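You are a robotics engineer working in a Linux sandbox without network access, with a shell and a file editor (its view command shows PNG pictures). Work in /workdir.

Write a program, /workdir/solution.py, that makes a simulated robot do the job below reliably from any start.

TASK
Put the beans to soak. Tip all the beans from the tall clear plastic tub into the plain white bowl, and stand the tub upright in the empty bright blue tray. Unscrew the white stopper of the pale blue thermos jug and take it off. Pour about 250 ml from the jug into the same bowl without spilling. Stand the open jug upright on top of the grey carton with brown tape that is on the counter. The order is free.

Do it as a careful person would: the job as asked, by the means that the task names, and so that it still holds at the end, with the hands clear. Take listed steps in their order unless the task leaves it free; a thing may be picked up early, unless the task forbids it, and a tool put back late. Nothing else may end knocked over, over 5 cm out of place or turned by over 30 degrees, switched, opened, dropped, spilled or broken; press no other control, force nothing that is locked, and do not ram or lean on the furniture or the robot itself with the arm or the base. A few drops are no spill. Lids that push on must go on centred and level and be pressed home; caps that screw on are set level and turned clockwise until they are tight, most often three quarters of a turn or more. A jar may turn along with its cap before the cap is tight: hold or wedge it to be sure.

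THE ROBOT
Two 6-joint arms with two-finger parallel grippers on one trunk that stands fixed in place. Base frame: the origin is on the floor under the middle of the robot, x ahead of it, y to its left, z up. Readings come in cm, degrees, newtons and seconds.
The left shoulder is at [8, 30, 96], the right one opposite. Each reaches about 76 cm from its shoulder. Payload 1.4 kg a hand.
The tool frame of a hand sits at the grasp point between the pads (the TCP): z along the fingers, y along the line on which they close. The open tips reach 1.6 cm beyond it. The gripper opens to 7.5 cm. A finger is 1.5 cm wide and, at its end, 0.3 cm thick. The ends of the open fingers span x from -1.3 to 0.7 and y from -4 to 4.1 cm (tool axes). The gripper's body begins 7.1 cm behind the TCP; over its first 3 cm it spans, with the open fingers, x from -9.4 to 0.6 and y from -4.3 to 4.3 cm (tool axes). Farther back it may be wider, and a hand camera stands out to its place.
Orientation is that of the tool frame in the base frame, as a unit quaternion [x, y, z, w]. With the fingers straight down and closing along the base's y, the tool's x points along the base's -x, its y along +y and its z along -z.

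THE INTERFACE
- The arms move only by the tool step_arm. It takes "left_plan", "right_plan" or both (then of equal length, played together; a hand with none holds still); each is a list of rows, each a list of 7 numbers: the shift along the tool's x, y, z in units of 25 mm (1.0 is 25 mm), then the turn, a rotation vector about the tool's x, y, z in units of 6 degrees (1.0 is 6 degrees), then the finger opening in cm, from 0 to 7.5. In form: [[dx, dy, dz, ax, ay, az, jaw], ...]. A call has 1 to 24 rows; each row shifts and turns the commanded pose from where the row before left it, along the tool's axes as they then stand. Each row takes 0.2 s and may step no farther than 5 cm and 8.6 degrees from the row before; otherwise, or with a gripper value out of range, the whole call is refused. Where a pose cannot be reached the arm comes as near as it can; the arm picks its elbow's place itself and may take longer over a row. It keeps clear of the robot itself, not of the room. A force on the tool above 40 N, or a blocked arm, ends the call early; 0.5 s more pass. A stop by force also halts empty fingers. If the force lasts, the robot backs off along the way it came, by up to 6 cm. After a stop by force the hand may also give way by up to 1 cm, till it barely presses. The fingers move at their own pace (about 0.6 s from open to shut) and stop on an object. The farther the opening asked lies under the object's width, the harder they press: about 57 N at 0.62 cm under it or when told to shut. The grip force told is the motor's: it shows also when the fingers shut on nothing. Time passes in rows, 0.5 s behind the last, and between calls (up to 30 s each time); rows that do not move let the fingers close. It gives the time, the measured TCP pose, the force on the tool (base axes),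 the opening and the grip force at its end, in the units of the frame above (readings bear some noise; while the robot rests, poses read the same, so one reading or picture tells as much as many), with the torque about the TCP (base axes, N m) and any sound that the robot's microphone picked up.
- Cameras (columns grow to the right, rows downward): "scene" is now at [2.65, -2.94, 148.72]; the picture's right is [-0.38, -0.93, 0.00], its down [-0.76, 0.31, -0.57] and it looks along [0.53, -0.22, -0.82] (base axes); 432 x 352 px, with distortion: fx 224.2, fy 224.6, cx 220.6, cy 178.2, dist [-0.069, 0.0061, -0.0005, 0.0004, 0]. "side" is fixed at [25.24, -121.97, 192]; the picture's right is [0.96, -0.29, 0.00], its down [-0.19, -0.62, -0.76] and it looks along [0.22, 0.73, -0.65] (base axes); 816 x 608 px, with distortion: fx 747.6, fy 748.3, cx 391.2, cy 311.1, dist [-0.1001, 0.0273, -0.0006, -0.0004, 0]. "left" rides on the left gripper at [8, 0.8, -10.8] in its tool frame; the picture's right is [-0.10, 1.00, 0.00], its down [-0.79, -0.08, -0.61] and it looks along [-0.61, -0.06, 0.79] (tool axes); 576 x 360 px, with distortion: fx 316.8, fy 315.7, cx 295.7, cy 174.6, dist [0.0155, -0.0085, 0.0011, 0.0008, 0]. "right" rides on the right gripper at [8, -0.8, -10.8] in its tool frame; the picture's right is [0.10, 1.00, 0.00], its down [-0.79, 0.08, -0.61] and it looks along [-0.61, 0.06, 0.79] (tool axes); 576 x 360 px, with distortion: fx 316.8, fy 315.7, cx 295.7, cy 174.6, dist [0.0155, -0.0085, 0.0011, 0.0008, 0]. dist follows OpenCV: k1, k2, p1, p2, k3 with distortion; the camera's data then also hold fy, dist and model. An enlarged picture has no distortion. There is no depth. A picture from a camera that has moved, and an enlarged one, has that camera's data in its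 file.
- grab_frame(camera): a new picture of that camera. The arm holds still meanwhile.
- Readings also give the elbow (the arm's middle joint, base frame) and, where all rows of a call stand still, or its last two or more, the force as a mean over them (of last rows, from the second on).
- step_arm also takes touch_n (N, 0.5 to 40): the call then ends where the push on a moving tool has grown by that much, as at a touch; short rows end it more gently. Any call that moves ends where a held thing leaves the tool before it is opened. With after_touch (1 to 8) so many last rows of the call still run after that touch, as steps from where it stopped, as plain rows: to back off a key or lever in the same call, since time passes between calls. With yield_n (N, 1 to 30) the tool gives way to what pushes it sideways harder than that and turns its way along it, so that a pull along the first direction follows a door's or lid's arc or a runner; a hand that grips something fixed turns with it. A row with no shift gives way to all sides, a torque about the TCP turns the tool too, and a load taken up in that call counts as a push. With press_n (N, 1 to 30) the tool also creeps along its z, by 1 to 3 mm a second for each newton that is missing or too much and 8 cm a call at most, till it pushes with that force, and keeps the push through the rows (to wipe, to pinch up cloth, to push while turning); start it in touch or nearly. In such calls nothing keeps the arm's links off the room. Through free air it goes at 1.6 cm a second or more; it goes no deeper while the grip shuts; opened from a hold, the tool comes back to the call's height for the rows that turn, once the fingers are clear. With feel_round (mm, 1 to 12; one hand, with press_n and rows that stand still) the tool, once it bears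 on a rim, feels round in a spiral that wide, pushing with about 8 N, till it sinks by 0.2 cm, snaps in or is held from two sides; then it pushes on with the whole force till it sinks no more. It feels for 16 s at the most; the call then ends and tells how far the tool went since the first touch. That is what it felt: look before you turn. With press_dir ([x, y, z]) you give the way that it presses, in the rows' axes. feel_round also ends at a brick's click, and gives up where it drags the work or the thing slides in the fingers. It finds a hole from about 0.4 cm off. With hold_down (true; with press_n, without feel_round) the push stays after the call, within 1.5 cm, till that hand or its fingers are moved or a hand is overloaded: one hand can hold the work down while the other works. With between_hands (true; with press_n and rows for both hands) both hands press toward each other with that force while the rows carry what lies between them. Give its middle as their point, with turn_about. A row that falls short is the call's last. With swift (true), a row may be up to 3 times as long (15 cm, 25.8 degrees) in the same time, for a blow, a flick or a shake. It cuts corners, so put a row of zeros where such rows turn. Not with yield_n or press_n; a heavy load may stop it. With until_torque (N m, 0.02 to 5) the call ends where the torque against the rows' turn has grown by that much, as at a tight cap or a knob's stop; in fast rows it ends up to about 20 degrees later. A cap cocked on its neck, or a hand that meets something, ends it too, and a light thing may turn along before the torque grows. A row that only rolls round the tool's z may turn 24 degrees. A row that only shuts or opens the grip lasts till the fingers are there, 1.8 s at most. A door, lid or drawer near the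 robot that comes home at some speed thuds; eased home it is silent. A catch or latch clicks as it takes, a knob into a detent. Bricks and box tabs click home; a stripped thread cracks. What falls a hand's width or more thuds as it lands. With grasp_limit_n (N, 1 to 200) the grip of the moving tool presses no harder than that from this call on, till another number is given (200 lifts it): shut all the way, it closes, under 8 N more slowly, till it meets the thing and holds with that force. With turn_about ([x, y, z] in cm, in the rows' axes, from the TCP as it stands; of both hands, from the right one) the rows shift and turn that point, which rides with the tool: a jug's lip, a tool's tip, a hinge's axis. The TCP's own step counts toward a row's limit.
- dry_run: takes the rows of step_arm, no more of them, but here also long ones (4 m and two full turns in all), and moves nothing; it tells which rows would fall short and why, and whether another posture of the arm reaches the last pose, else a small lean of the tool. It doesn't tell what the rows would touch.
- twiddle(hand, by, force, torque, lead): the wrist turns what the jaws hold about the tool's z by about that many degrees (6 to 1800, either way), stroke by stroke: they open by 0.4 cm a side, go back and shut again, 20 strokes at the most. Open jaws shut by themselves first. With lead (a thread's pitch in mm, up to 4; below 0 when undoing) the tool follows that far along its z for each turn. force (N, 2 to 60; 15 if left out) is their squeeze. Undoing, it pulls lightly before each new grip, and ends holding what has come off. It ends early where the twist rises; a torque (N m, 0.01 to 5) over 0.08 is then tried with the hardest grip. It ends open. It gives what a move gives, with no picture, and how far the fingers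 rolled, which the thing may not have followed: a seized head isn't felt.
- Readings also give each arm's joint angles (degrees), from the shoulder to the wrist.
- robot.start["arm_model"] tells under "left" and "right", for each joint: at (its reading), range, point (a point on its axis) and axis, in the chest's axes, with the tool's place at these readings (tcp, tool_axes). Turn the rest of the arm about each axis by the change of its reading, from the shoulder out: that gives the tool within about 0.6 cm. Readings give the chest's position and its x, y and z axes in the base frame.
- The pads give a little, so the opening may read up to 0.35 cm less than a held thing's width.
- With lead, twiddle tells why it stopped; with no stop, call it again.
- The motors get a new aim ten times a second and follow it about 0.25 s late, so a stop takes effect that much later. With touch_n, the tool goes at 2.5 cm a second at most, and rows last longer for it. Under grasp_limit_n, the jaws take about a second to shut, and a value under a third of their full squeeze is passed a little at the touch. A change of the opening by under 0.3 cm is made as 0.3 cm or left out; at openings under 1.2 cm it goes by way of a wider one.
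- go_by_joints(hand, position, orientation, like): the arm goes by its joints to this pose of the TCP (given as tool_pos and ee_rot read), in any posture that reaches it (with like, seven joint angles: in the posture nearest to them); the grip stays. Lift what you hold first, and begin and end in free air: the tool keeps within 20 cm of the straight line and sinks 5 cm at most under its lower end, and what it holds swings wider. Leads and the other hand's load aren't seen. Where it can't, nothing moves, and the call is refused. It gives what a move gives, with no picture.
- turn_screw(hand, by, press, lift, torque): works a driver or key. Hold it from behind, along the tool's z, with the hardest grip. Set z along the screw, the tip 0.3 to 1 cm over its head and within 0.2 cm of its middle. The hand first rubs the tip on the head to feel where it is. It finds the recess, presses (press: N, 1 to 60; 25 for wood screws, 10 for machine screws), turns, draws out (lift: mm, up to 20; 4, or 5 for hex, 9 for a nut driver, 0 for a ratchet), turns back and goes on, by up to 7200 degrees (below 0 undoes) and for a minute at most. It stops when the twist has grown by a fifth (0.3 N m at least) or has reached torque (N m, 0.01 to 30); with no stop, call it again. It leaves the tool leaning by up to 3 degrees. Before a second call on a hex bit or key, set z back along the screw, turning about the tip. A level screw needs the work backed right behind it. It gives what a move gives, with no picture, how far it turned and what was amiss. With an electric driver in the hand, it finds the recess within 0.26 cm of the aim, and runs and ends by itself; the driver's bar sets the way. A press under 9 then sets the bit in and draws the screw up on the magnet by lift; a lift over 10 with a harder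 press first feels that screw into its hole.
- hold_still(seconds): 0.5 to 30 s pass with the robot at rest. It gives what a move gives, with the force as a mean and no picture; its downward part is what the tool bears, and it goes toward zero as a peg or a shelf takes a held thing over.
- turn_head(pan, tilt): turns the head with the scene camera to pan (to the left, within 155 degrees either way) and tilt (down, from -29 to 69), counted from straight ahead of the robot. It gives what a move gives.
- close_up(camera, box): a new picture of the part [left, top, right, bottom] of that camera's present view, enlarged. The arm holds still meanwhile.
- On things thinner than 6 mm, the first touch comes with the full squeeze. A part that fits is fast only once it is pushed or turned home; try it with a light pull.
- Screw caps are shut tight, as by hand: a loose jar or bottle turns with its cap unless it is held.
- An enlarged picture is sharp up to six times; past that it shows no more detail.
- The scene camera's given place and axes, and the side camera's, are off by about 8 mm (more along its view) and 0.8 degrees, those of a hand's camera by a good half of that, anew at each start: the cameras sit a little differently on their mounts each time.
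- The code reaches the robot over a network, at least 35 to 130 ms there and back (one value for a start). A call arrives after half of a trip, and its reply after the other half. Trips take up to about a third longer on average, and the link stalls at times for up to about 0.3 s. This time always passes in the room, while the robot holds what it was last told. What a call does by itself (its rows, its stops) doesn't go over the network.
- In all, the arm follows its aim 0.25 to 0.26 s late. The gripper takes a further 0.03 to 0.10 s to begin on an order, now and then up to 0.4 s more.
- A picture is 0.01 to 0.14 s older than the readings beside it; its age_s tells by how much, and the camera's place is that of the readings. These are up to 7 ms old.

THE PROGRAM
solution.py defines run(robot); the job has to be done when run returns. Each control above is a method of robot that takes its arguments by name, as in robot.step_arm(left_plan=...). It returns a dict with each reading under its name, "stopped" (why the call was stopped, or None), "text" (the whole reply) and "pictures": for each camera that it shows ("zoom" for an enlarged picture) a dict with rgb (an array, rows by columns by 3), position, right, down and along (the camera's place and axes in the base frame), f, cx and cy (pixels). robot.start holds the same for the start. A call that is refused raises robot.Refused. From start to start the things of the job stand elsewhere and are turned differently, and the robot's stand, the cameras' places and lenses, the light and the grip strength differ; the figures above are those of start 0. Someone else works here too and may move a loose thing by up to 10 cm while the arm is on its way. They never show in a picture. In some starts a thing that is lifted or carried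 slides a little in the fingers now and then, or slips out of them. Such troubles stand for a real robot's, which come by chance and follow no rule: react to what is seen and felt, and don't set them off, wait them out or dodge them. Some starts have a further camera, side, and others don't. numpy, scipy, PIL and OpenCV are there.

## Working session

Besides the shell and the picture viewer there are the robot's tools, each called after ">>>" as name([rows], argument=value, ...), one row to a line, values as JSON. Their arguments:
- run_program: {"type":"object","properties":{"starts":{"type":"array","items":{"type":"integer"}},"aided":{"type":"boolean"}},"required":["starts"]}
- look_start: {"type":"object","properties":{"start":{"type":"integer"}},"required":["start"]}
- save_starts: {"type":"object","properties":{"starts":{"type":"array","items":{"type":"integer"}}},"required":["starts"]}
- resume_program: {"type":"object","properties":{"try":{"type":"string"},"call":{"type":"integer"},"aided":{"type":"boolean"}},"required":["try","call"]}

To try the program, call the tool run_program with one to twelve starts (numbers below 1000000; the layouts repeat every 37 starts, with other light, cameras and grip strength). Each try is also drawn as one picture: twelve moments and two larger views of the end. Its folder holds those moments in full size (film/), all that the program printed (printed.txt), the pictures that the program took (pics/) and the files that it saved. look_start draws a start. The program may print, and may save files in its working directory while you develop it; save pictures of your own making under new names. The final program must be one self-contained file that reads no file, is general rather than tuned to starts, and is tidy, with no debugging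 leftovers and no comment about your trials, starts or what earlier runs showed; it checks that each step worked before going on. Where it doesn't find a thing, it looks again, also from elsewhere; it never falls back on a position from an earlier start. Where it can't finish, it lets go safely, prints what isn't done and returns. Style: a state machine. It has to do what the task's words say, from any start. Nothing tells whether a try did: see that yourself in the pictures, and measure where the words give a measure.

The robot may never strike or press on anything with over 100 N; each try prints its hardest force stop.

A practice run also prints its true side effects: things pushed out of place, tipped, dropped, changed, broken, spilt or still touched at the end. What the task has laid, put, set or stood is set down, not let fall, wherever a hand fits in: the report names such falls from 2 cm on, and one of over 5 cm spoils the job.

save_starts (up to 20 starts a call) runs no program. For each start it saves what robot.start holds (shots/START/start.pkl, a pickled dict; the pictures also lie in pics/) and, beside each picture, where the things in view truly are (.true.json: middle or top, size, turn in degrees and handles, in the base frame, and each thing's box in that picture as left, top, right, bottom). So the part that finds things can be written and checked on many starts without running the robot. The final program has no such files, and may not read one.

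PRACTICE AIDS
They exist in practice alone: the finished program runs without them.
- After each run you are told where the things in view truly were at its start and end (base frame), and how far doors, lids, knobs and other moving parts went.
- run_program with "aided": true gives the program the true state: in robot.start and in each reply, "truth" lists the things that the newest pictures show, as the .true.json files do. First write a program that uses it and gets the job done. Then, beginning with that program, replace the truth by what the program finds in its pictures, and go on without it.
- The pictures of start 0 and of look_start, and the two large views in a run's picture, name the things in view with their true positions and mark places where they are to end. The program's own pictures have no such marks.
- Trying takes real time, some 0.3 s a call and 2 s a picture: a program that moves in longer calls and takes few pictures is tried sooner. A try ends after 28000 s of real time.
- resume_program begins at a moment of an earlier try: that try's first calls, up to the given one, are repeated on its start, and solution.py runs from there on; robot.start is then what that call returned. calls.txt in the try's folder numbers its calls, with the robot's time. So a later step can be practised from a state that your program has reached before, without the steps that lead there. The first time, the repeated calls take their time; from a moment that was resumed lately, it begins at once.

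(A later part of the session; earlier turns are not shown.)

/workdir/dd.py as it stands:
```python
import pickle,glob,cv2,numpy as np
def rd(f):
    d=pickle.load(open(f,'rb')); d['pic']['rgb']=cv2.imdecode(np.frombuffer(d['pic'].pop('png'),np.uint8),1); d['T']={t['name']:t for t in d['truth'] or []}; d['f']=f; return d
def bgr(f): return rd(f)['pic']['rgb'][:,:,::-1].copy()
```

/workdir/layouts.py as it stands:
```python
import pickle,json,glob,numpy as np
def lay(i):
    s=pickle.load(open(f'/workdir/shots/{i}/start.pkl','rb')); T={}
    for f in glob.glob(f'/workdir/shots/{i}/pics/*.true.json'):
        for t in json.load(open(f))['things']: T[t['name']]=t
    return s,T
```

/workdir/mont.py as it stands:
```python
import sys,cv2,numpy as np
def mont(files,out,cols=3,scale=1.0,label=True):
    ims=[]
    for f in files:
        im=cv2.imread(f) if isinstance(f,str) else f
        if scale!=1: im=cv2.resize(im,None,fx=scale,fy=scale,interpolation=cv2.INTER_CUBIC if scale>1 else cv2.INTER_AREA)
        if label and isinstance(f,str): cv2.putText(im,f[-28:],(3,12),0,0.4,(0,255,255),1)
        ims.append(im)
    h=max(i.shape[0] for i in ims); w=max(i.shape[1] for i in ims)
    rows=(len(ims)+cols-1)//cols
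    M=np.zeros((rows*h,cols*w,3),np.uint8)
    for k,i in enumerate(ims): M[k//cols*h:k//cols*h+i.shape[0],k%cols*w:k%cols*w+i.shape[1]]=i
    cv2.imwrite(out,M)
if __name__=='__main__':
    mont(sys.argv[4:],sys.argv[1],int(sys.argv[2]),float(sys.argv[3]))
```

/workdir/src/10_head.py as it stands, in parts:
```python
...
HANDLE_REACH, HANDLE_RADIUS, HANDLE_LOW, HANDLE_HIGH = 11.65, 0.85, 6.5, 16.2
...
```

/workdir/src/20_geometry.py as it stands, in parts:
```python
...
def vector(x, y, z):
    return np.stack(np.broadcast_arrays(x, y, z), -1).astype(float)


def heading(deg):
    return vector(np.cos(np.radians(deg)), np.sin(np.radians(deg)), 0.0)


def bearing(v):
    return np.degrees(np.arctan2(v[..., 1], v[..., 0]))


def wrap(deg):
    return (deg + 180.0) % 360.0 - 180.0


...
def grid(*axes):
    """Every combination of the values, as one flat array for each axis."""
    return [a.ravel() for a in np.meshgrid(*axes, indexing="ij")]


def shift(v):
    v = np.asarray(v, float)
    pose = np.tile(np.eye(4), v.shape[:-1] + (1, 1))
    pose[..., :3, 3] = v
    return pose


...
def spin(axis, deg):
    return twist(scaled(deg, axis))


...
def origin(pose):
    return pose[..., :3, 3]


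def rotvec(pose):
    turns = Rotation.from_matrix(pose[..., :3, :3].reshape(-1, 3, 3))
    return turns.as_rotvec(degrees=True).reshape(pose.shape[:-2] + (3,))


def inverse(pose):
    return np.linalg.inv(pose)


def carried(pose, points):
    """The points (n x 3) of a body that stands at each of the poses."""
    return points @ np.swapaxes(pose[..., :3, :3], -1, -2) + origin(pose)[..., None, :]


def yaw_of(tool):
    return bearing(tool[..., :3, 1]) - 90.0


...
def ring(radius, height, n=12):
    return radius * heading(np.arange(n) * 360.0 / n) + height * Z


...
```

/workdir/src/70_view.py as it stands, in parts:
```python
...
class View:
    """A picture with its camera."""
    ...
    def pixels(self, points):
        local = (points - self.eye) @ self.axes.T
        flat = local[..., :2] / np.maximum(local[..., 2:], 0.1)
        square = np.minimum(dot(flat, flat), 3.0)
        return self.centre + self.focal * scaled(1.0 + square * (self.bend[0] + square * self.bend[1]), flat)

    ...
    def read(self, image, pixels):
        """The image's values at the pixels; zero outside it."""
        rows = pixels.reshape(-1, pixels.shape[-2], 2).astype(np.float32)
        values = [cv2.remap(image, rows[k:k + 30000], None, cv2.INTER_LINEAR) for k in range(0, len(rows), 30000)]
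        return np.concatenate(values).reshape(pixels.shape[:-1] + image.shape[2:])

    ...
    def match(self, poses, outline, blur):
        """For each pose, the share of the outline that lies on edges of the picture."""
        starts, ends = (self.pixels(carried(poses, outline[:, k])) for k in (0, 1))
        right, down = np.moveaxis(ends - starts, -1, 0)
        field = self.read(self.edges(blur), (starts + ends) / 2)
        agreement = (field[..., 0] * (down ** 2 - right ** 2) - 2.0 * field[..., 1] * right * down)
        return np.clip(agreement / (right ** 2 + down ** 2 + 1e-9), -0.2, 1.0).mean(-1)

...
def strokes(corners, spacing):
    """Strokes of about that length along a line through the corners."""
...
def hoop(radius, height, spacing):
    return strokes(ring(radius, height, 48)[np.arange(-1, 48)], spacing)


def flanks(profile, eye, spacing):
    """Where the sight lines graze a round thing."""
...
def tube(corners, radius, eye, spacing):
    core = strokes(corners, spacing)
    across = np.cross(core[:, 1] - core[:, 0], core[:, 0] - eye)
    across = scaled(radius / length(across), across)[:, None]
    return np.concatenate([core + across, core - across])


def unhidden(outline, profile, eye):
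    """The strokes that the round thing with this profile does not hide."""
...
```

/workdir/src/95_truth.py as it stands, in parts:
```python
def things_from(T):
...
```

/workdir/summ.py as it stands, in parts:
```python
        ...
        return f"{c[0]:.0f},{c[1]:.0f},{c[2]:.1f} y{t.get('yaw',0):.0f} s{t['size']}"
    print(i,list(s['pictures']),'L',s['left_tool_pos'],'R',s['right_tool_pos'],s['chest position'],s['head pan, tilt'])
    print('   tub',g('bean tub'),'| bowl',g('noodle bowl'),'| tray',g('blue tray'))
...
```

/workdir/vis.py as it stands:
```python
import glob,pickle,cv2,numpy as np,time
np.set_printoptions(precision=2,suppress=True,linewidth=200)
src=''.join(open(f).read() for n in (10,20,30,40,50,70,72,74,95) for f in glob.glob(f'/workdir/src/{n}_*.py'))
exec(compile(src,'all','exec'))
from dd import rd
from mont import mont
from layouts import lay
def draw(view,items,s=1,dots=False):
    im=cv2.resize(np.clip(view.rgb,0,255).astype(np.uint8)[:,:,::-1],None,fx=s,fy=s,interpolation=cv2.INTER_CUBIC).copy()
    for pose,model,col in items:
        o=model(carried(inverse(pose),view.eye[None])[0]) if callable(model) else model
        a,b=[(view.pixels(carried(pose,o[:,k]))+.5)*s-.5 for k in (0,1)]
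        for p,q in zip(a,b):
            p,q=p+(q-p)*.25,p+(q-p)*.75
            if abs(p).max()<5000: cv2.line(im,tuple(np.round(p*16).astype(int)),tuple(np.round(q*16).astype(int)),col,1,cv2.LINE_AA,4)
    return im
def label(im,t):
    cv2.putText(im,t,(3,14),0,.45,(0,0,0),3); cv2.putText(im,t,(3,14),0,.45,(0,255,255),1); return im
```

View /tmp/m.png

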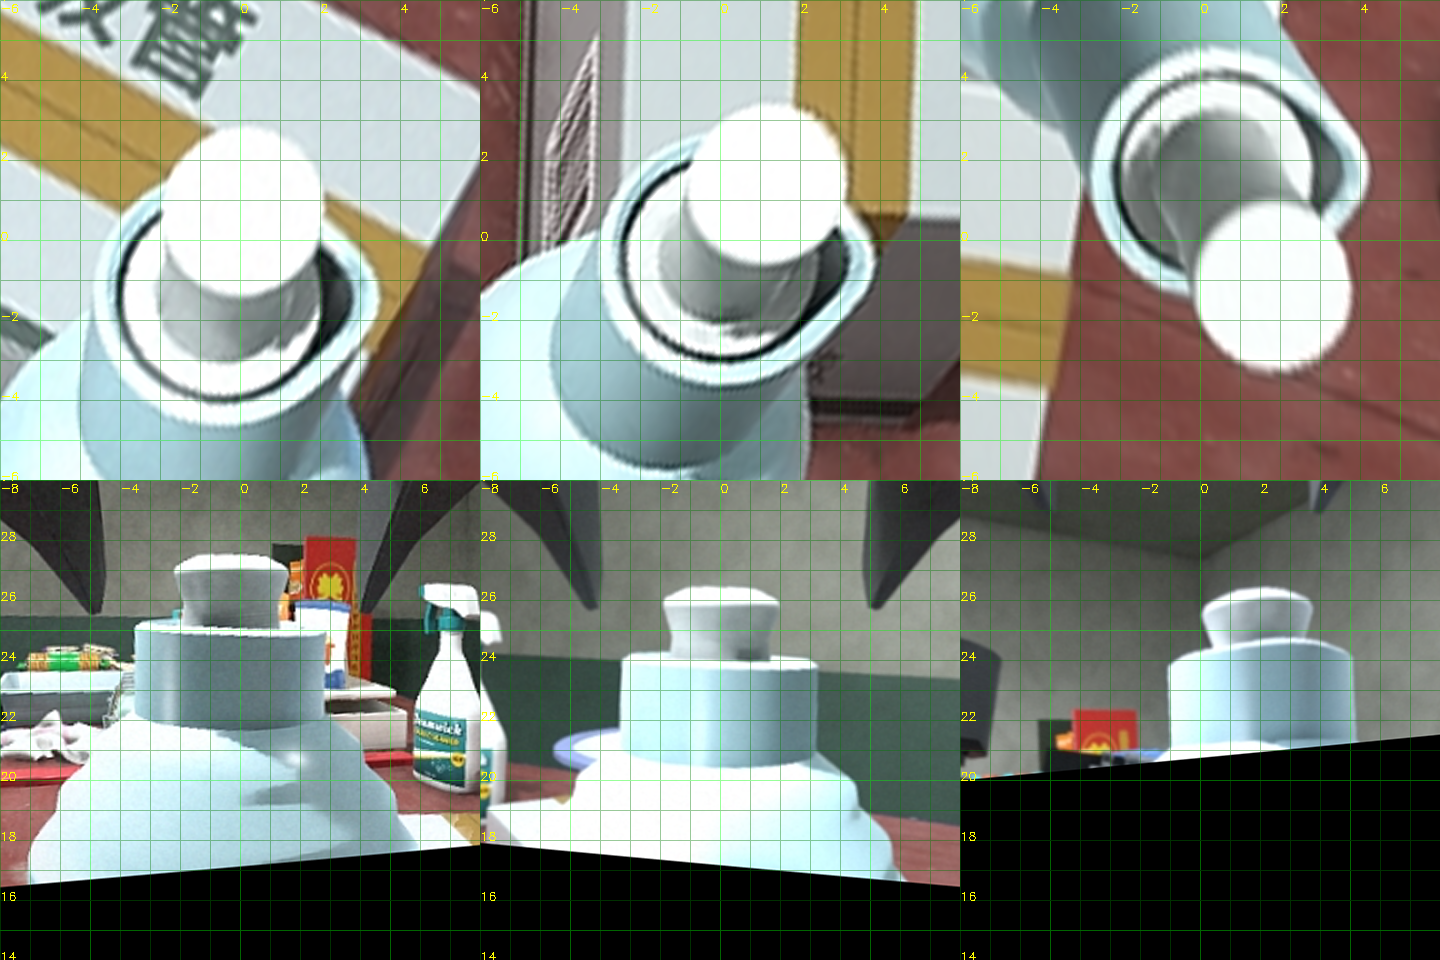

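```bash
cd /workdir && python - <<'EOF'
from vis import *
s,T=lay(0)
for k in ('thermos jug','thermos stopper','bean tub','noodle bowl','blue tray','spare straw carton'): print(T[k])
EOF
cat > src/72_models.py <<'EOF'
FINGER = [(-4.03, 3.75, -3.54), (-1.45, 3.75, 0.42), (-0.3, 3.75, 1.53), (0.71, 3.75, 1.38), (0.71, 4.0, 1.28),
          (0.71, 4.46, -1.32), (0.71, 5.49, -3.74)]
JUG_SHAPE = [(6.5, 0.9), (6.5, 16.5), (5.7, 18.0), (4.8, 18.8), (4.6, 19.5), (3.15, 21.2), (3.15, 24.2)]
KNOB_SHAPE = [(1.62, 24.2), (1.62, 24.6), (1.9, 25.9), (1.3, 26.35)]
SPOUT = [(2.4, 2.05), (3.55, 0.7), (3.85, 0.0), (3.55, -0.7), (2.4, -2.05)]
HANDLE = [(-6.5, 0.0, 16.2), (-10.6, 0.0, 16.2), (-11.65, 0.0, 15.0), (-11.65, 0.0, 7.5), (-10.8, 0.0, 6.4),
          (-6.5, 0.0, 4.5)]


def fingers_outline(eye):
    finger = strokes(FINGER, 0.3)
    return np.concatenate([finger, finger * (1.0, -1.0, 1.0)])


def neck_outline(eye, spacing=0.35, knob=True):
    (radius, low), (_, high) = JUG_SHAPE[-2:]
    rim = np.vstack([radius * heading(np.arange(45.0, 316.0, 10.0)), vector(*np.transpose(SPOUT[::-1]), 0.0)])
    turn = wrap(bearing(rim - eye) - bearing(-eye))
    parts = [strokes(np.vstack([rim, rim[:1]]) + z * Z, spacing) for z in (low, high)]
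    parts += [strokes([rim[k] + low * Z, rim[k] + high * Z], spacing / 2) for k in (turn.argmin(), turn.argmax())]
    if knob:
        parts += [flanks(KNOB_SHAPE, eye, spacing / 2), hoop(*KNOB_SHAPE[2], spacing), hoop(*KNOB_SHAPE[3], spacing)]
    return unhidden(np.concatenate(parts), JUG_SHAPE + KNOB_SHAPE * knob, eye)


def top_outline(eye):
    return np.concatenate([neck_outline(eye), unhidden(flanks(JUG_SHAPE[1:-1], eye, 0.5), JUG_SHAPE, eye)])


def handle_outline(eye):
    parts = [tube(HANDLE, HANDLE_RADIUS, eye, 0.4), flanks(JUG_SHAPE[:2], eye, 0.6)]
    return unhidden(np.concatenate(parts), JUG_SHAPE, eye)


def jug_outline(eye, knob=True):
    parts = [flanks(JUG_SHAPE[:-1], eye, 0.8), hoop(*JUG_SHAPE[0], 0.8), tube(HANDLE, HANDLE_RADIUS, eye, 0.8)]
    return np.concatenate([unhidden(np.concatenate(parts), JUG_SHAPE, eye), neck_outline(eye, 0.8, knob)])


EOF
cat > t_knob.py <<'EOF'
from vis import *
import re,sys,functools
def tool(s,h):
    P=shift(s[h+'_tool_pos']); P[:3,:3]=Rotation.from_quat(s[h+'_ee_rot']).as_matrix(); return P
@functools.cache
def mount(n,h):
    s,_=lay(n); P=tool(s,h); F,sc=View(s['pictures'][h]).fit(fingers_outline,P,(1.2,1.2,1.2,0,0,0)); return origin(inverse(P)@F)
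def hv(f):
    d=rd(f); h=d['tag'].split('_')[0]; v=View(d['pic']); v.eye=v.eye-d[h][:3,:3]@mount(int(re.search(r'start(\d+)',f)[1]),h); return d,v,d[h]
if __name__=='__main__':
    part=sys.argv[1]; ims=[]
    for f in sorted(glob.glob(f'runs/{sys.argv[2]}*/data/*_{part}.pkl')):
        d,v,P=hv(f); j=things_from(d['T']).get('jug')
        if not j: continue
        t=time.time()
        m,piv,sp={'knob':(top_outline,(0,0,24.),(3.5,3.5,3,7,7,10)),'handle':(handle_outline,(-11.65,0,11.),(3.5,3.5,3,7,7,10))}[part]
        F,sc=v.fit(m,j.pose,sp,piv)
        e=carried(F,np.array([piv]))[0]-carried(j.pose,np.array([piv]))[0]
        print(f[5:],'%.2f'%sc,'err in hand',spin(Z,-yaw_of(P))[:3,:3]@e,'rot',spin(Z,-yaw_of(P))[:3,:3]@rotvec(F@inverse(j.pose)),'%.1fs'%(time.time()-t))
        ims.append(label(draw(v,[(F,m,(0,0,255))])[:260,130:450].copy(),f'{len(ims)} {sc:.2f}'))
    mont(ims[:24],'/tmp/m.png',6)
EOF
python t_knob.py knob 011
```

```text
{'name': 'thermos jug', 'centre': [45.4, 3.0, 97.1], 'size': [19.0, 13.0, 24.2], 'yaw': 108.0, 'tilt': 0, 'foot_top_z': [85.0, 109.2], 'handles': [[42.9, 11.0, 96.8]]}
{'name': 'thermos stopper', 'centre': [46.3, 0.2, 109.3], 'size': [4.9, 4.9, 4.6], 'yaw': 108.0, 'tilt': 0, 'foot_top_z': [107.0, 111.6]}
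{'name': 'bean tub', 'centre': [39.2, -58.2, 90.5], 'size': [7.6, 7.4, 11.0], 'yaw': 23.0, 'tilt': 0, 'foot_top_z': [85.0, 96.0]}
{'name': 'noodle bowl', 'centre': [48.4, -33.1, 89.2], 'size': [19.0, 18.7, 8.5], 'yaw': -16.0, 'tilt': 0, 'foot_top_z': [85.0, 93.5]}
{'name': 'blue tray', 'top': [86.9, -23.8, 85.3], 'size': [17.9, 25.0], 'yaw': 86.0}
{'name': 'spare straw carton', 'centre': [67.1, 8.0, 89.5], 'size': [26.0, 16.0, 9.0], 'yaw': -101.0, 'tilt': 0, 'foot_top_z': [85.0, 94.0], 'box': [-6, 315, 223, 362]}
011_start0/data/008_right_knob.pkl 0.49 err in hand [-0.07  0.38  1.29] rot [ 1.18 -4.01  2.84] 0.4s
011_start0/data/009_right_knob.pkl 0.56 err in hand [-0.22  0.31  1.09] rot [ 1.35 -2.73  2.58] 0.3s
011_start0/data/010_right_knob.pkl 0.44 err in hand [-0.23  0.27  0.85] rot [-0.42 -1.26 -6.49] 0.3s
011_start0/data/017_right_knob.pkl 0.48 err in hand [0.04 0.28 1.23] rot [ 0.83 -2.61 11.49] 0.3s
011_start0/data/018_right_knob.pkl 0.53 err in hand [-0.11  0.27  1.06] rot [ 0.6  -2.43 11.33] 0.3s
011_start0/data/019_right_knob.pkl 0.45 err in hand [0.16 0.25 0.8 ] rot [ 1.61 -1.43  4.79] 0.3s
011_start0/data/024_left_knob.pkl 0.54 err in hand [ 0.59  1.24 -1.22] rot [3.23 2.65 0.61] 0.3s
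011_start0/data/025_left_knob.pkl 0.52 err in hand [ 0.82  1.3  -0.99] rot [ 2.79  2.26 -3.16] 0.3s
011_start0/data/026_left_knob.pkl 0.42 err in hand [ 0.8   1.41 -0.77] rot [4.28 0.7  1.09] 0.3s
011_start1/data/011_right_knob.pkl 0.62 err in hand [-0.01  0.53  2.21] rot [-1.93 -3.25 -1.46] 0.3s
011_start1/data/012_right_knob.pkl 0.64 err in hand [0.17 0.69 2.03] rot [-2.15 -4.47  4.48] 0.3s
011_start1/data/013_right_knob.pkl 0.53 err in hand [0.14 0.48 1.83] rot [-1.34 -6.09  1.4 ] 0.3s
011_start14/data/008_left_knob.pkl 0.55 err in hand [-0.19  0.08  0.05] rot [1.55 1.52 0.3 ] 0.3s
011_start14/data/009_left_knob.pkl 0.57 err in hand [-0.08  0.13  0.17] rot [ 1.96  0.34 -0.11] 0.3s
011_start14/data/010_left_knob.pkl 0.50 err in hand [-0.04  0.11  0.19] rot [1.15 0.5  4.81] 0.3s
011_start14/data/017_left_knob.pkl 0.55 err in hand [-0.29  0.04  0.06] rot [1.91 2.03 1.73] 0.3s
011_start14/data/018_left_knob.pkl 0.56 err in hand [-0.21  0.03  0.2 ] rot [ 2.11 -0.09 -3.01] 0.3s
011_start14/data/019_left_knob.pkl 0.51 err in hand [-0.02  0.12  0.22] rot [ 1.25 -0.19  9.73] 0.3s
011_start14/data/024_right_knob.pkl 0.57 err in hand [ 0.97 -1.86 -0.22] rot [-2.05  0.38  2.47] 0.3s
011_start14/data/025_right_knob.pkl 0.57 err in hand [ 0.99 -1.71  0.01] rot [-2.33 -0.71 -0.89] 0.3s
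011_start14/data/026_right_knob.pkl 0.54 err in hand [ 1.33 -1.46  0.13] rot [-4.14  2.07 -3.47] 0.3s
011_start21/data/008_left_knob.pkl 0.56 err in hand [ 0.57 -0.02  0.39] rot [ 0.92 -3.09 -5.73] 0.3s
011_start21/data/009_left_knob.pkl 0.52 err in hand [ 0.52 -0.1   0.39] rot [-0.56 -3.33 -9.01] 0.3s
011_start21/data/010_left_knob.pkl 0.45 err in hand [ 0.46 -0.05  0.36] rot [-1.32 -3.92 -6.2 ] 0.3s
011_start21/data/017_left_knob.pkl 0.50 err in hand [-0.03  0.14  0.21] rot [ 0.47  0.76 -7.31] 0.3s
011_start21/data/018_left_knob.pkl 0.50 err in hand [-0.03  0.19  0.13] rot [-0.05  0.4  -4.62] 0.3s
011_start21/data/019_left_knob.pkl 0.48 err in hand [0.08 0.14 0.16] rot [ 0.78  0.2  -0.11] 0.3s
011_start21/data/024_right_knob.pkl 0.56 err in hand [ 0.21 -0.84 -0.88] rot [ 3.25 -0.01  2.54] 0.3s
011_start21/data/025_right_knob.pkl 0.58 err in hand [ 0.17 -1.13 -0.54] rot [ 3.05 -1.07 -0.88] 0.3s
011_start21/data/026_right_knob.pkl 0.55 err in hand [-0.3  -1.32 -0.67] rot [ 4.82  2.03 -0.79] 0.3s
```

View /tmp/m.png

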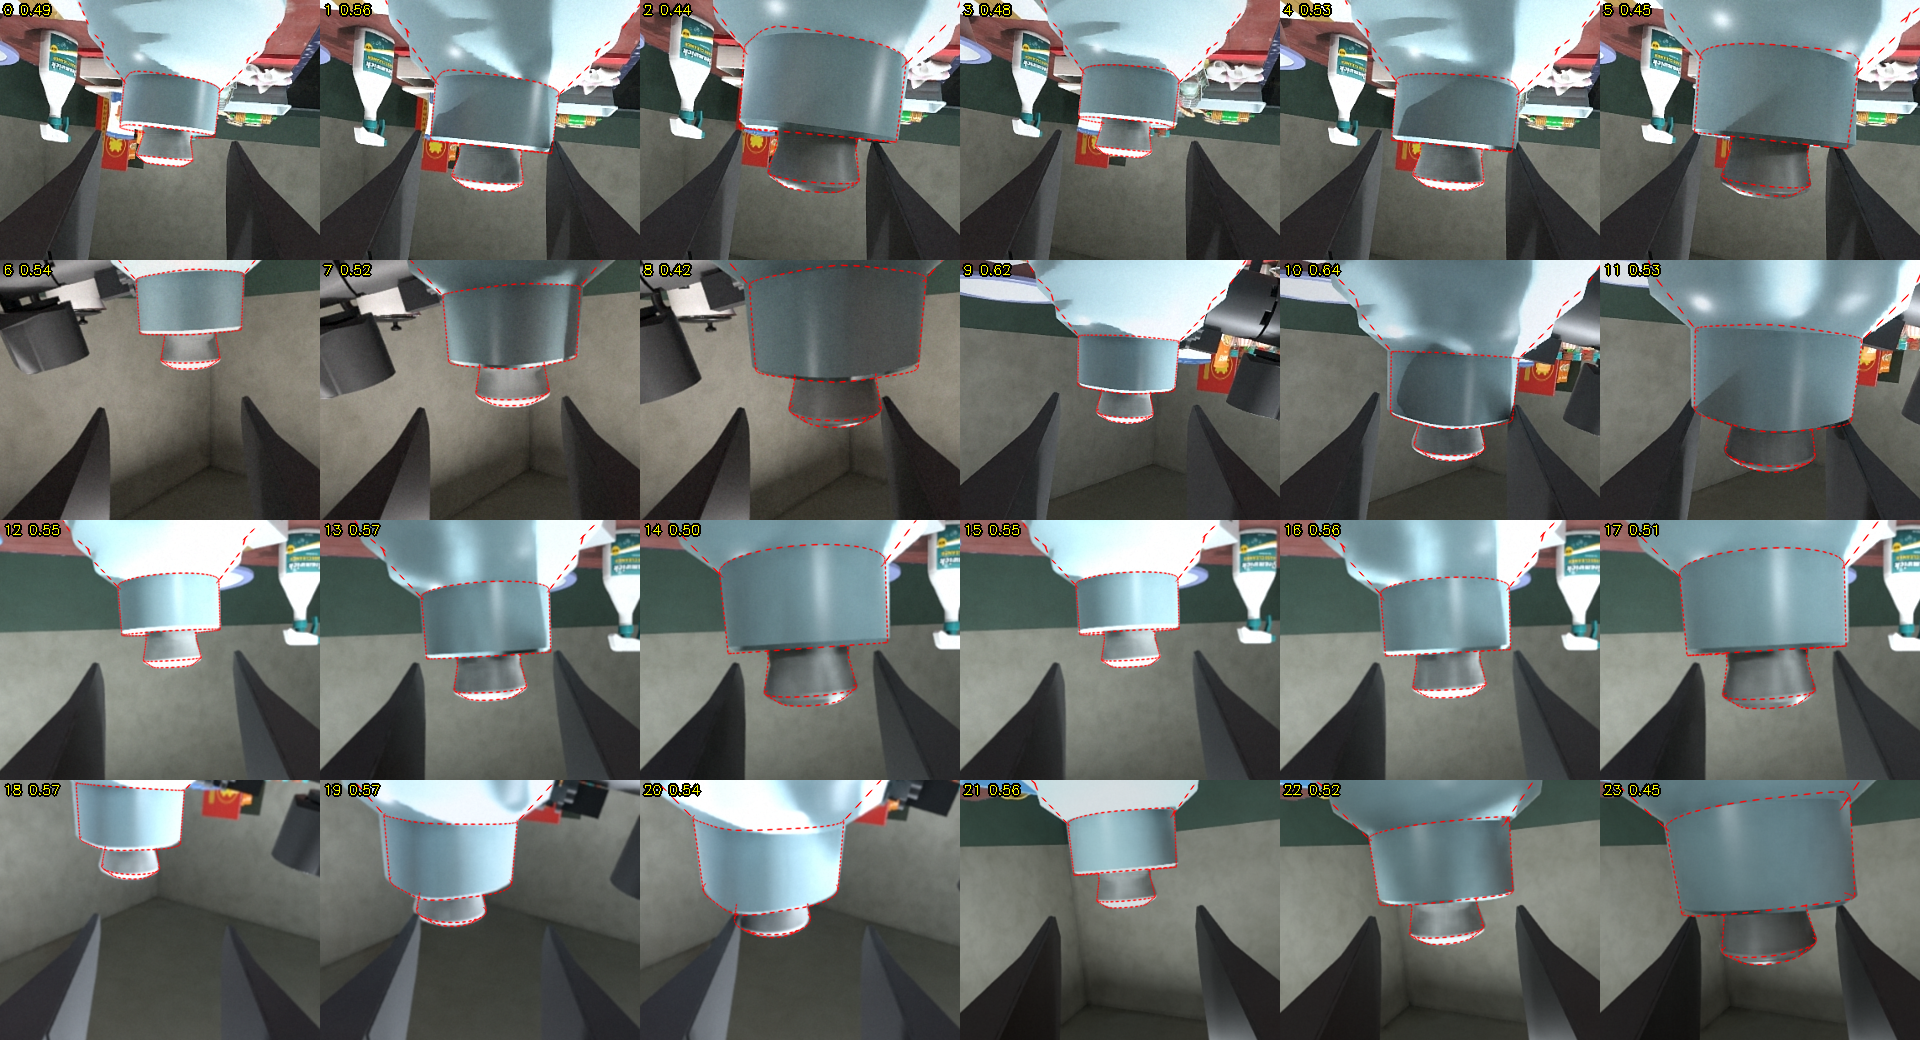

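```bash
cd /workdir && cat > t_shape.py <<'EOF'
import vis
from vis import *
from t_knob import hv
D=[]
for f in sorted(glob.glob('runs/011*/data/*.pkl')):
    if f.endswith('_knob.pkl'): d,v,P=hv(f); m,piv=top_outline,(0,0,24.)
    elif f.endswith('_handle.pkl'): d,v,P=hv(f); m,piv=handle_outline,(-11.65,0,11.)
    elif f.endswith('zoom_jug.pkl'): d=rd(f); v=View(d['pic']); m,piv=jug_outline,(0,0,12.)
    else: continue
    j=things_from(d['T']).get('jug')
    if j: D.append([v,m,j.pose,piv,j.pose,f])
def refit(sp):
    out={}
    for e in D:
        e[2],sc=e[0].fit(e[1],e[4],sp,e[3]); out.setdefault(e[1].__name__,[]).append(sc)
    print({k:(round(np.mean(v),3),round(min(v),2),len(v)) for k,v in out.items()})
def tot(ms): return np.mean([v.match(P[None],m(carried(inverse(P),v.eye[None])[0]),1.5)[0] for v,m,P,*_ in D if m in ms])
A={k:np.array(getattr(vis,k),float) for k in ('JUG_SHAPE','KNOB_SHAPE','SPOUT','HANDLE')}
def put():
    S=A['SPOUT']; S[3]=S[1]*(1,-1); S[4]=S[0]*(1,-1); A['JUG_SHAPE'][-1,0]=A['JUG_SHAPE'][-2,0]; A['HANDLE'][3,0]=A['HANDLE'][2,0]
    for k in A: setattr(vis,k,[tuple(r) for r in A[k].round(2).tolist()])
T_=(top_outline,jug_outline); H_=(handle_outline,jug_outline)
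P=[('JUG_SHAPE',0,1,H_),('JUG_SHAPE',1,1,T_)]+[('JUG_SHAPE',i,a,T_) for i in (2,3,4,5) for a in (0,1)]+[('KNOB_SHAPE',i,a,T_) for i in (0,1,2,3) for a in (0,1) if (i,a)!=(0,1)]+[('SPOUT',i,a,T_) for i,a in ((1,0),(1,1),(2,0))]+[('HANDLE',i,a,H_) for i in range(6) for a in (0,2) if (i,a) not in ((0,0),(5,0),(3,0),(2,0))]
for it,steps in enumerate(((.4,.15),(.2,.08),(.1,.04))):
    refit((3,3,2.5,6,6,6))
    for st in steps:
        for n,i,a,ms in P:
            best=tot(ms)
            for sg in (1,-1):
                A[n][i,a]+=sg*st; put(); t=tot(ms)
                if t>best+1e-4: break
                A[n][i,a]-=sg*st; put()
    for k in A: print(k,getattr(vis,k))
refit((3,3,2.5,6,6,6))
for v,m,P,piv,P0,f in D:
    if m is not top_outline: print(f[5:],carried(P,np.array([piv]))[0]-carried(P0,np.array([piv]))[0],rotvec(P@inverse(P0)))
mont([draw(v,[(P,m,(0,0,255))])[:330,60:492] if m is handle_outline else draw(v,[(P,m,(0,0,255))])[:330] for v,m,P,*_ in D if m is not top_outline][::2][:12],'/tmp/m.png',4)
EOF
python t_shape.py
```

```text
{'jug_outline': (np.float64(0.669), 0.61, 7), 'top_outline': (np.float64(0.527), 0.42, 30), 'handle_outline': (np.float64(0.409), 0.38, 12)}Traceback (most recent call last):
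  File "/workdir/t_shape.py", line 30, in <module>
    A[n][i,a]+=sg*st; put(); t=tot(ms)
                               ~~~^^^^
  File "/workdir/t_shape.py", line 17, in tot
    def tot(ms): return np.mean([v.match(P[None],m(carried(inverse(P),v.eye[None])[0]),1.5)[0] for v,m,P,*_ in D if m in ms])
                                                 ~^^^^^^^^^^^^^^^^^^^^^^^^^^^^^^^^^^^^
  File "all", line 738, in jug_outline
  File "all", line 723, in neck_outline
  File "all", line 679, in flanks
ZeroDivisionError: float division by zero
```

View /tmp/m.png

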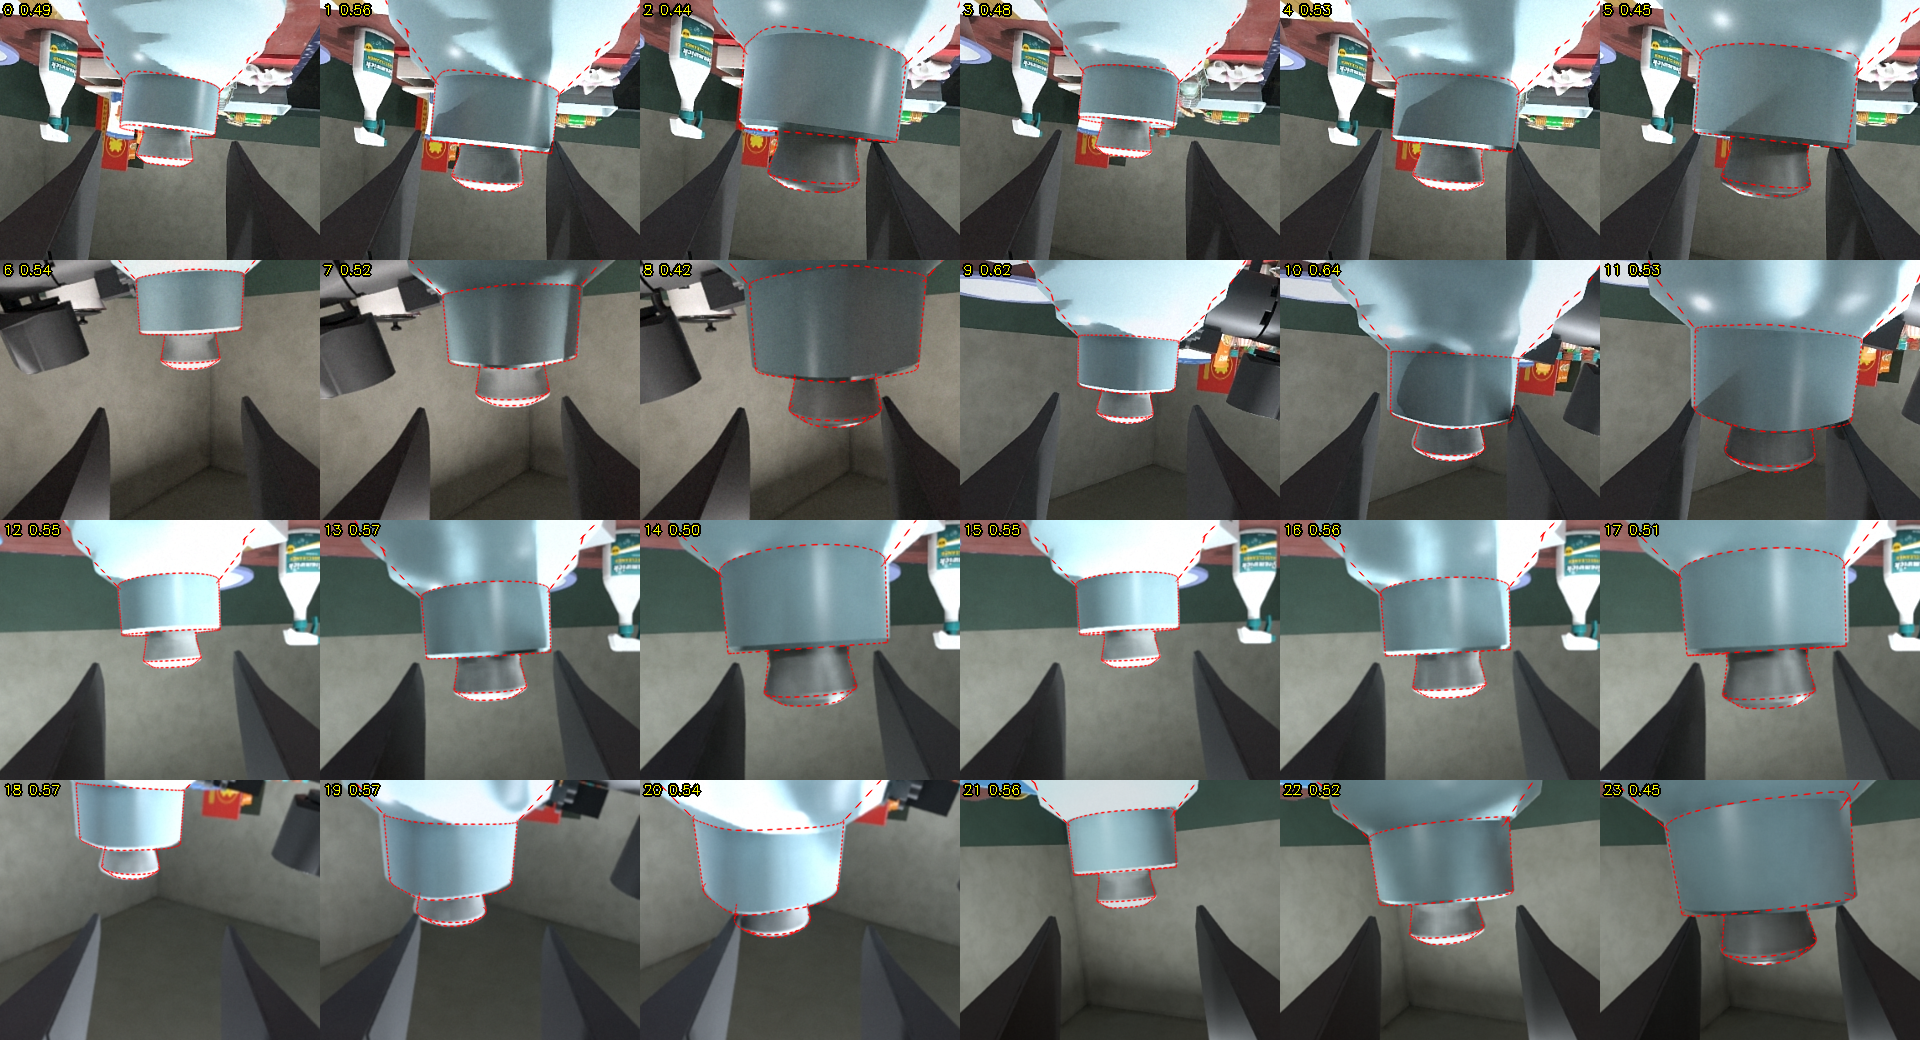

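```bash
cd /workdir && sed -i 's/if (i,a)!=(0,1)\]/if (i,a) not in ((0,1),(1,1))]/; s/((.4,.15),(.2,.08),(.1,.04))/((.2,.1),(.15,.07),(.1,.04))/' t_shape.py && python t_shape.py 2>&1 | tail -27
```

```text
SPOUT [(2.4, 2.05), (3.55, 0.7), (3.43, 0.0), (3.55, -0.7), (2.4, -2.05)]
HANDLE [(-6.5, 0.0, 16.47), (-10.63, 0.0, 16.2), (-11.65, 0.0, 14.8), (-11.65, 0.0, 7.67), (-10.8, 0.0, 6.4), (-6.5, 0.0, 4.05)]
{'jug_outline': (np.float64(0.685), 0.63, 7), 'top_outline': (np.float64(0.535), 0.44, 30), 'handle_outline': (np.float64(0.469), 0.4, 12)}
JUG_SHAPE [(6.5, 1.07), (6.5, 16.7), (5.63, 18.2), (4.7, 18.76), (4.6, 19.5), (3.15, 21.2), (3.15, 24.2)]
KNOB_SHAPE [(1.62, 24.2), (1.58, 24.6), (1.9, 25.9), (1.3, 26.35)]
SPOUT [(2.4, 2.05), (3.55, 0.7), (3.33, 0.0), (3.55, -0.7), (2.4, -2.05)]
HANDLE [(-6.5, 0.0, 16.57), (-10.59, 0.0, 16.2), (-11.65, 0.0, 14.8), (-11.65, 0.0, 7.67), (-10.8, 0.0, 6.4), (-6.5, 0.0, 4.01)]
{'jug_outline': (np.float64(0.684), 0.63, 7), 'top_outline': (np.float64(0.536), 0.44, 30), 'handle_outline': (np.float64(0.477), 0.41, 12)}
011_start0/data/007_zoom_jug.pkl [-1.78 -0.01  0.87] [ 0.26 -1.83  2.37]
011_start0/data/016_zoom_jug.pkl [-1.48 -0.04  0.49] [-0.08 -0.62  0.52]
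011_start0/data/021_right_handle.pkl [-1.07  0.18  1.01] [ 2.56 -2.84 -4.03]
011_start0/data/022_right_handle.pkl [-0.84 -0.02  0.86] [ 1.98 -2.2  -1.13]
011_start0/data/023_right_handle.pkl [-0.89  0.07  0.74] [ 2.48 -1.99 -0.62]
011_start1/data/007_zoom_jug.pkl [-0.11  0.37  0.24] [-0.32  0.74 -0.2 ]
011_start1/data/008_left_handle.pkl [ 0.04 -0.57  0.31] [-0.33 -4.85  1.78]
011_start1/data/009_left_handle.pkl [-0.21 -0.26  0.33] [ 2.8  -2.74  2.86]
011_start1/data/010_left_handle.pkl [-0.13 -0.43  0.25] [ 0.89 -2.93  2.04]
011_start14/data/007_zoom_jug.pkl [ 0.83  0.2  -0.39] [ 1.48 -2.03 -0.9 ]
011_start14/data/016_zoom_jug.pkl [ 1.13  0.29 -0.82] [ 0.97 -1.51  2.22]
011_start14/data/021_left_handle.pkl [ 0.35 -0.36  0.18] [ 3.18 -5.08 -0.83]
011_start14/data/022_left_handle.pkl [ 0.09 -0.26  0.14] [ 3.71 -3.21  1.05]
011_start14/data/023_left_handle.pkl [ 0.11 -0.33  0.1 ] [ 2.95 -3.86  1.27]
011_start21/data/007_zoom_jug.pkl [-0.65  0.79 -0.48] [ 0.77 -1.33 -2.64]
011_start21/data/016_zoom_jug.pkl [-0.53  0.43 -0.07] [-0.19 -0.7   2.15]
011_start21/data/021_left_handle.pkl [ 0.3  -0.35 -0.  ] [-1.76 -4.42  1.36]
011_start21/data/022_left_handle.pkl [-0.12 -0.29 -0.06] [ 0.4  -1.22  3.33]
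011_start21/data/023_left_handle.pkl [-0.02 -0.4  -0.  ] [-0.3  -2.47  1.35]
```

```bash
cd /workdir && python - <<'EOF'
import re
s=open('src/72_models.py').read()
s=s.replace("[(6.5, 0.9), (6.5, 16.5), (5.7, 18.0), (4.8, 18.8),","[(6.5, 1.05), (6.5, 16.7), (5.6, 18.2), (4.7, 18.8),")
s=s.replace("(3.85, 0.0)","(3.8, 0.0)").replace("[(1.62, 24.2), (1.62, 24.6)","[(1.6, 24.2), (1.6, 24.6)")
s=s.replace("[(-6.5, 0.0, 16.2), (-10.6, 0.0, 16.2), (-11.65, 0.0, 15.0), (-11.65, 0.0, 7.5)","[(-6.5, 0.0, 16.55), (-10.6, 0.0, 16.2), (-11.65, 0.0, 14.8), (-11.65, 0.0, 7.7)").replace("(-6.5, 0.0, 4.5)","(-6.5, 0.0, 4.0)")
open('src/72_models.py','w').write(s)
from vis import *
ims=[lay(i)[0]['pictures']['scene']['rgb'][:,:,::-1].copy() for i in (3,7,12,17,20,26,30,33)]
ims+=[rd(f)['pic']['rgb'][:,:,::-1].copy() for f in sorted(glob.glob('runs/011*/data/002_survey.pkl'))]
mont(ims,'/tmp/m.png',4)
print([tuple(lay(i)[0]['head pan, tilt']) for i in range(12)])
EOF
```

```text
[(-22.0, 54.9), (-3.3, 52.7), (-22.6, 47.3), (-9.1, 52.4), (-8.4, 46.7), (-7.7, 48.4), (3.2, 45.5), (-13.9, 50.5), (-35.2, 52.5), (1.3, 47.3), (3.4, 50.5), (-2.1, 54.9)]
```

View /tmp/m.png

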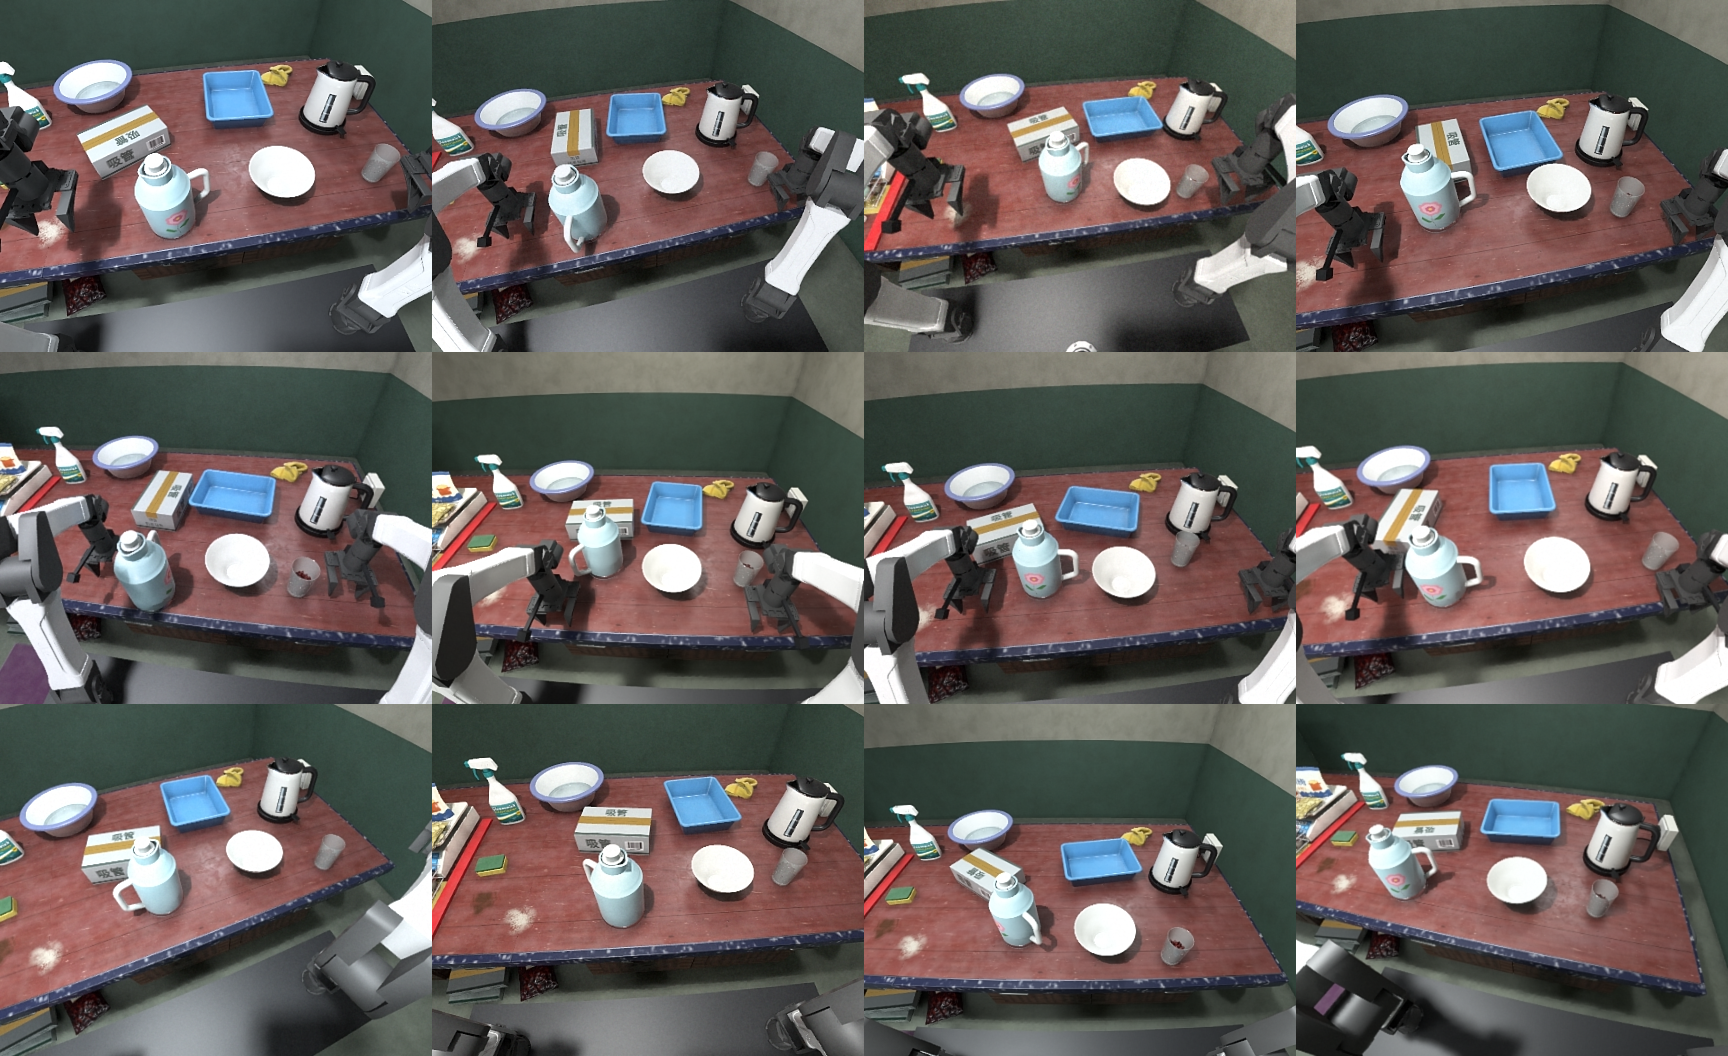

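```bash
cd /workdir && python - <<'EOF'
from vis import *
S={}
fs=[]
for i in range(40):
    s,T=lay(i); v=View(s['pictures']['scene']); th=things_from(T); fs.append(v.focal[0])
    if len(th)<5: print(i,th.keys())
    face=lambda t: shift(t.at)@spin(Z,bearing(v.eye-t.at))
    pr={'jug side':(face(th['jug']),vector(*grid([6.],[-2,0,2],[4,8,14]))),'jug shoulder':(face(th['jug']),vector(*grid([4.5],[-2,0,2],[19]))),
        'bowl':(th['bowl'].pose,ring(5,8.5)),'tub':(face(th['tub']),vector(*grid([3.2],[-1,0,1],[4,6,8]))),'tub top':(face(th['tub']),vector(*grid([-1,0,1],[-1,0,1],[11]))),
        'tray':(th['tray'].pose,ring(6,7.5)),'tape':(th['carton'].pose,vector(*grid([-8,-4,0,4,8],[0],[9]))),'carton':(th['carton'].pose,vector(*grid([-9,-7,7,9],[-5,5],[9]))),
        'counter':(shift((0,0,85)),vector(*grid([33,62],[-50,-30,-10,10,30],[0])))}
    for k,(P,p) in pr.items():
        c=np.median(v.read(v.rgb,v.pixels(carried(P,p))[None])[0],0); r,g,b=c+5
        S.setdefault(k,[]).append([np.log(b/r),np.log(g/r),c.mean()])
print('f',min(fs),max(fs))
for k,a in S.items(): print(k.ljust(13),*[np.percentile(np.array(a)[:,j],[0,10,50,90,100]) for j in range(3)])
EOF
python - <<'EOF'
from vis import *
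ims=[rd(f)['pic']['rgb'][:,:,::-1].copy() for n in ('tub','bowl','carton','tray') for f in sorted(glob.glob(f'runs/011_start*/data/00*zoom_{n}.pkl'))[1:4]]
mont([ims[k] for k in (0,3,6,9,1,4,7,10)],'/tmp/m.png',4)
EOF
```

```text
f 197.0 249.6
jug side      [0.03 0.05 0.15 0.22 0.27] [-0.03  0.04  0.13  0.18  0.21] [ 76.54 100.95 143.33 170.19 192.76]
jug shoulder  [-0.01  0.02  0.12  0.21  0.24] [0.01 0.03 0.11 0.17 0.19] [ 39.47 214.49 234.13 250.46 253.79]
bowl          [-0.07 -0.03  0.    0.03  0.06] [-0.04 -0.01  0.    0.02  0.04] [226.2  237.67 249.73 254.74 254.94]
tub           [-0.19 -0.12 -0.05  0.01  0.04] [-0.16 -0.08 -0.03  0.    0.04] [ 83.83 109.66 120.28 133.49 144.36]
tub top       [-0.38 -0.12 -0.06 -0.01  0.02] [-0.39 -0.09 -0.05 -0.    0.01] [ 81.06 128.94 138.3  152.08 162.89]
tray          [0.62 0.71 0.78 0.86 0.88] [0.38 0.43 0.49 0.54 0.57] [131.31 146.55 158.49 175.05 183.25]
tape          [-0.85 -0.83 -0.73 -0.15  0.05] [-0.25 -0.22 -0.18 -0.04  0.06] [115.58 125.28 134.21 201.1  213.31]
carton        [-0.38 -0.11  0.02  0.07  0.09] [-0.39 -0.02  0.03  0.06  0.07] [ 89.83 198.39 215.14 242.42 253.69]
counter       [-0.6  -0.53 -0.43 -0.32 -0.12] [-0.53 -0.47 -0.41 -0.32 -0.21] [ 78.9   88.32  98.01 113.13 124.09]
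```

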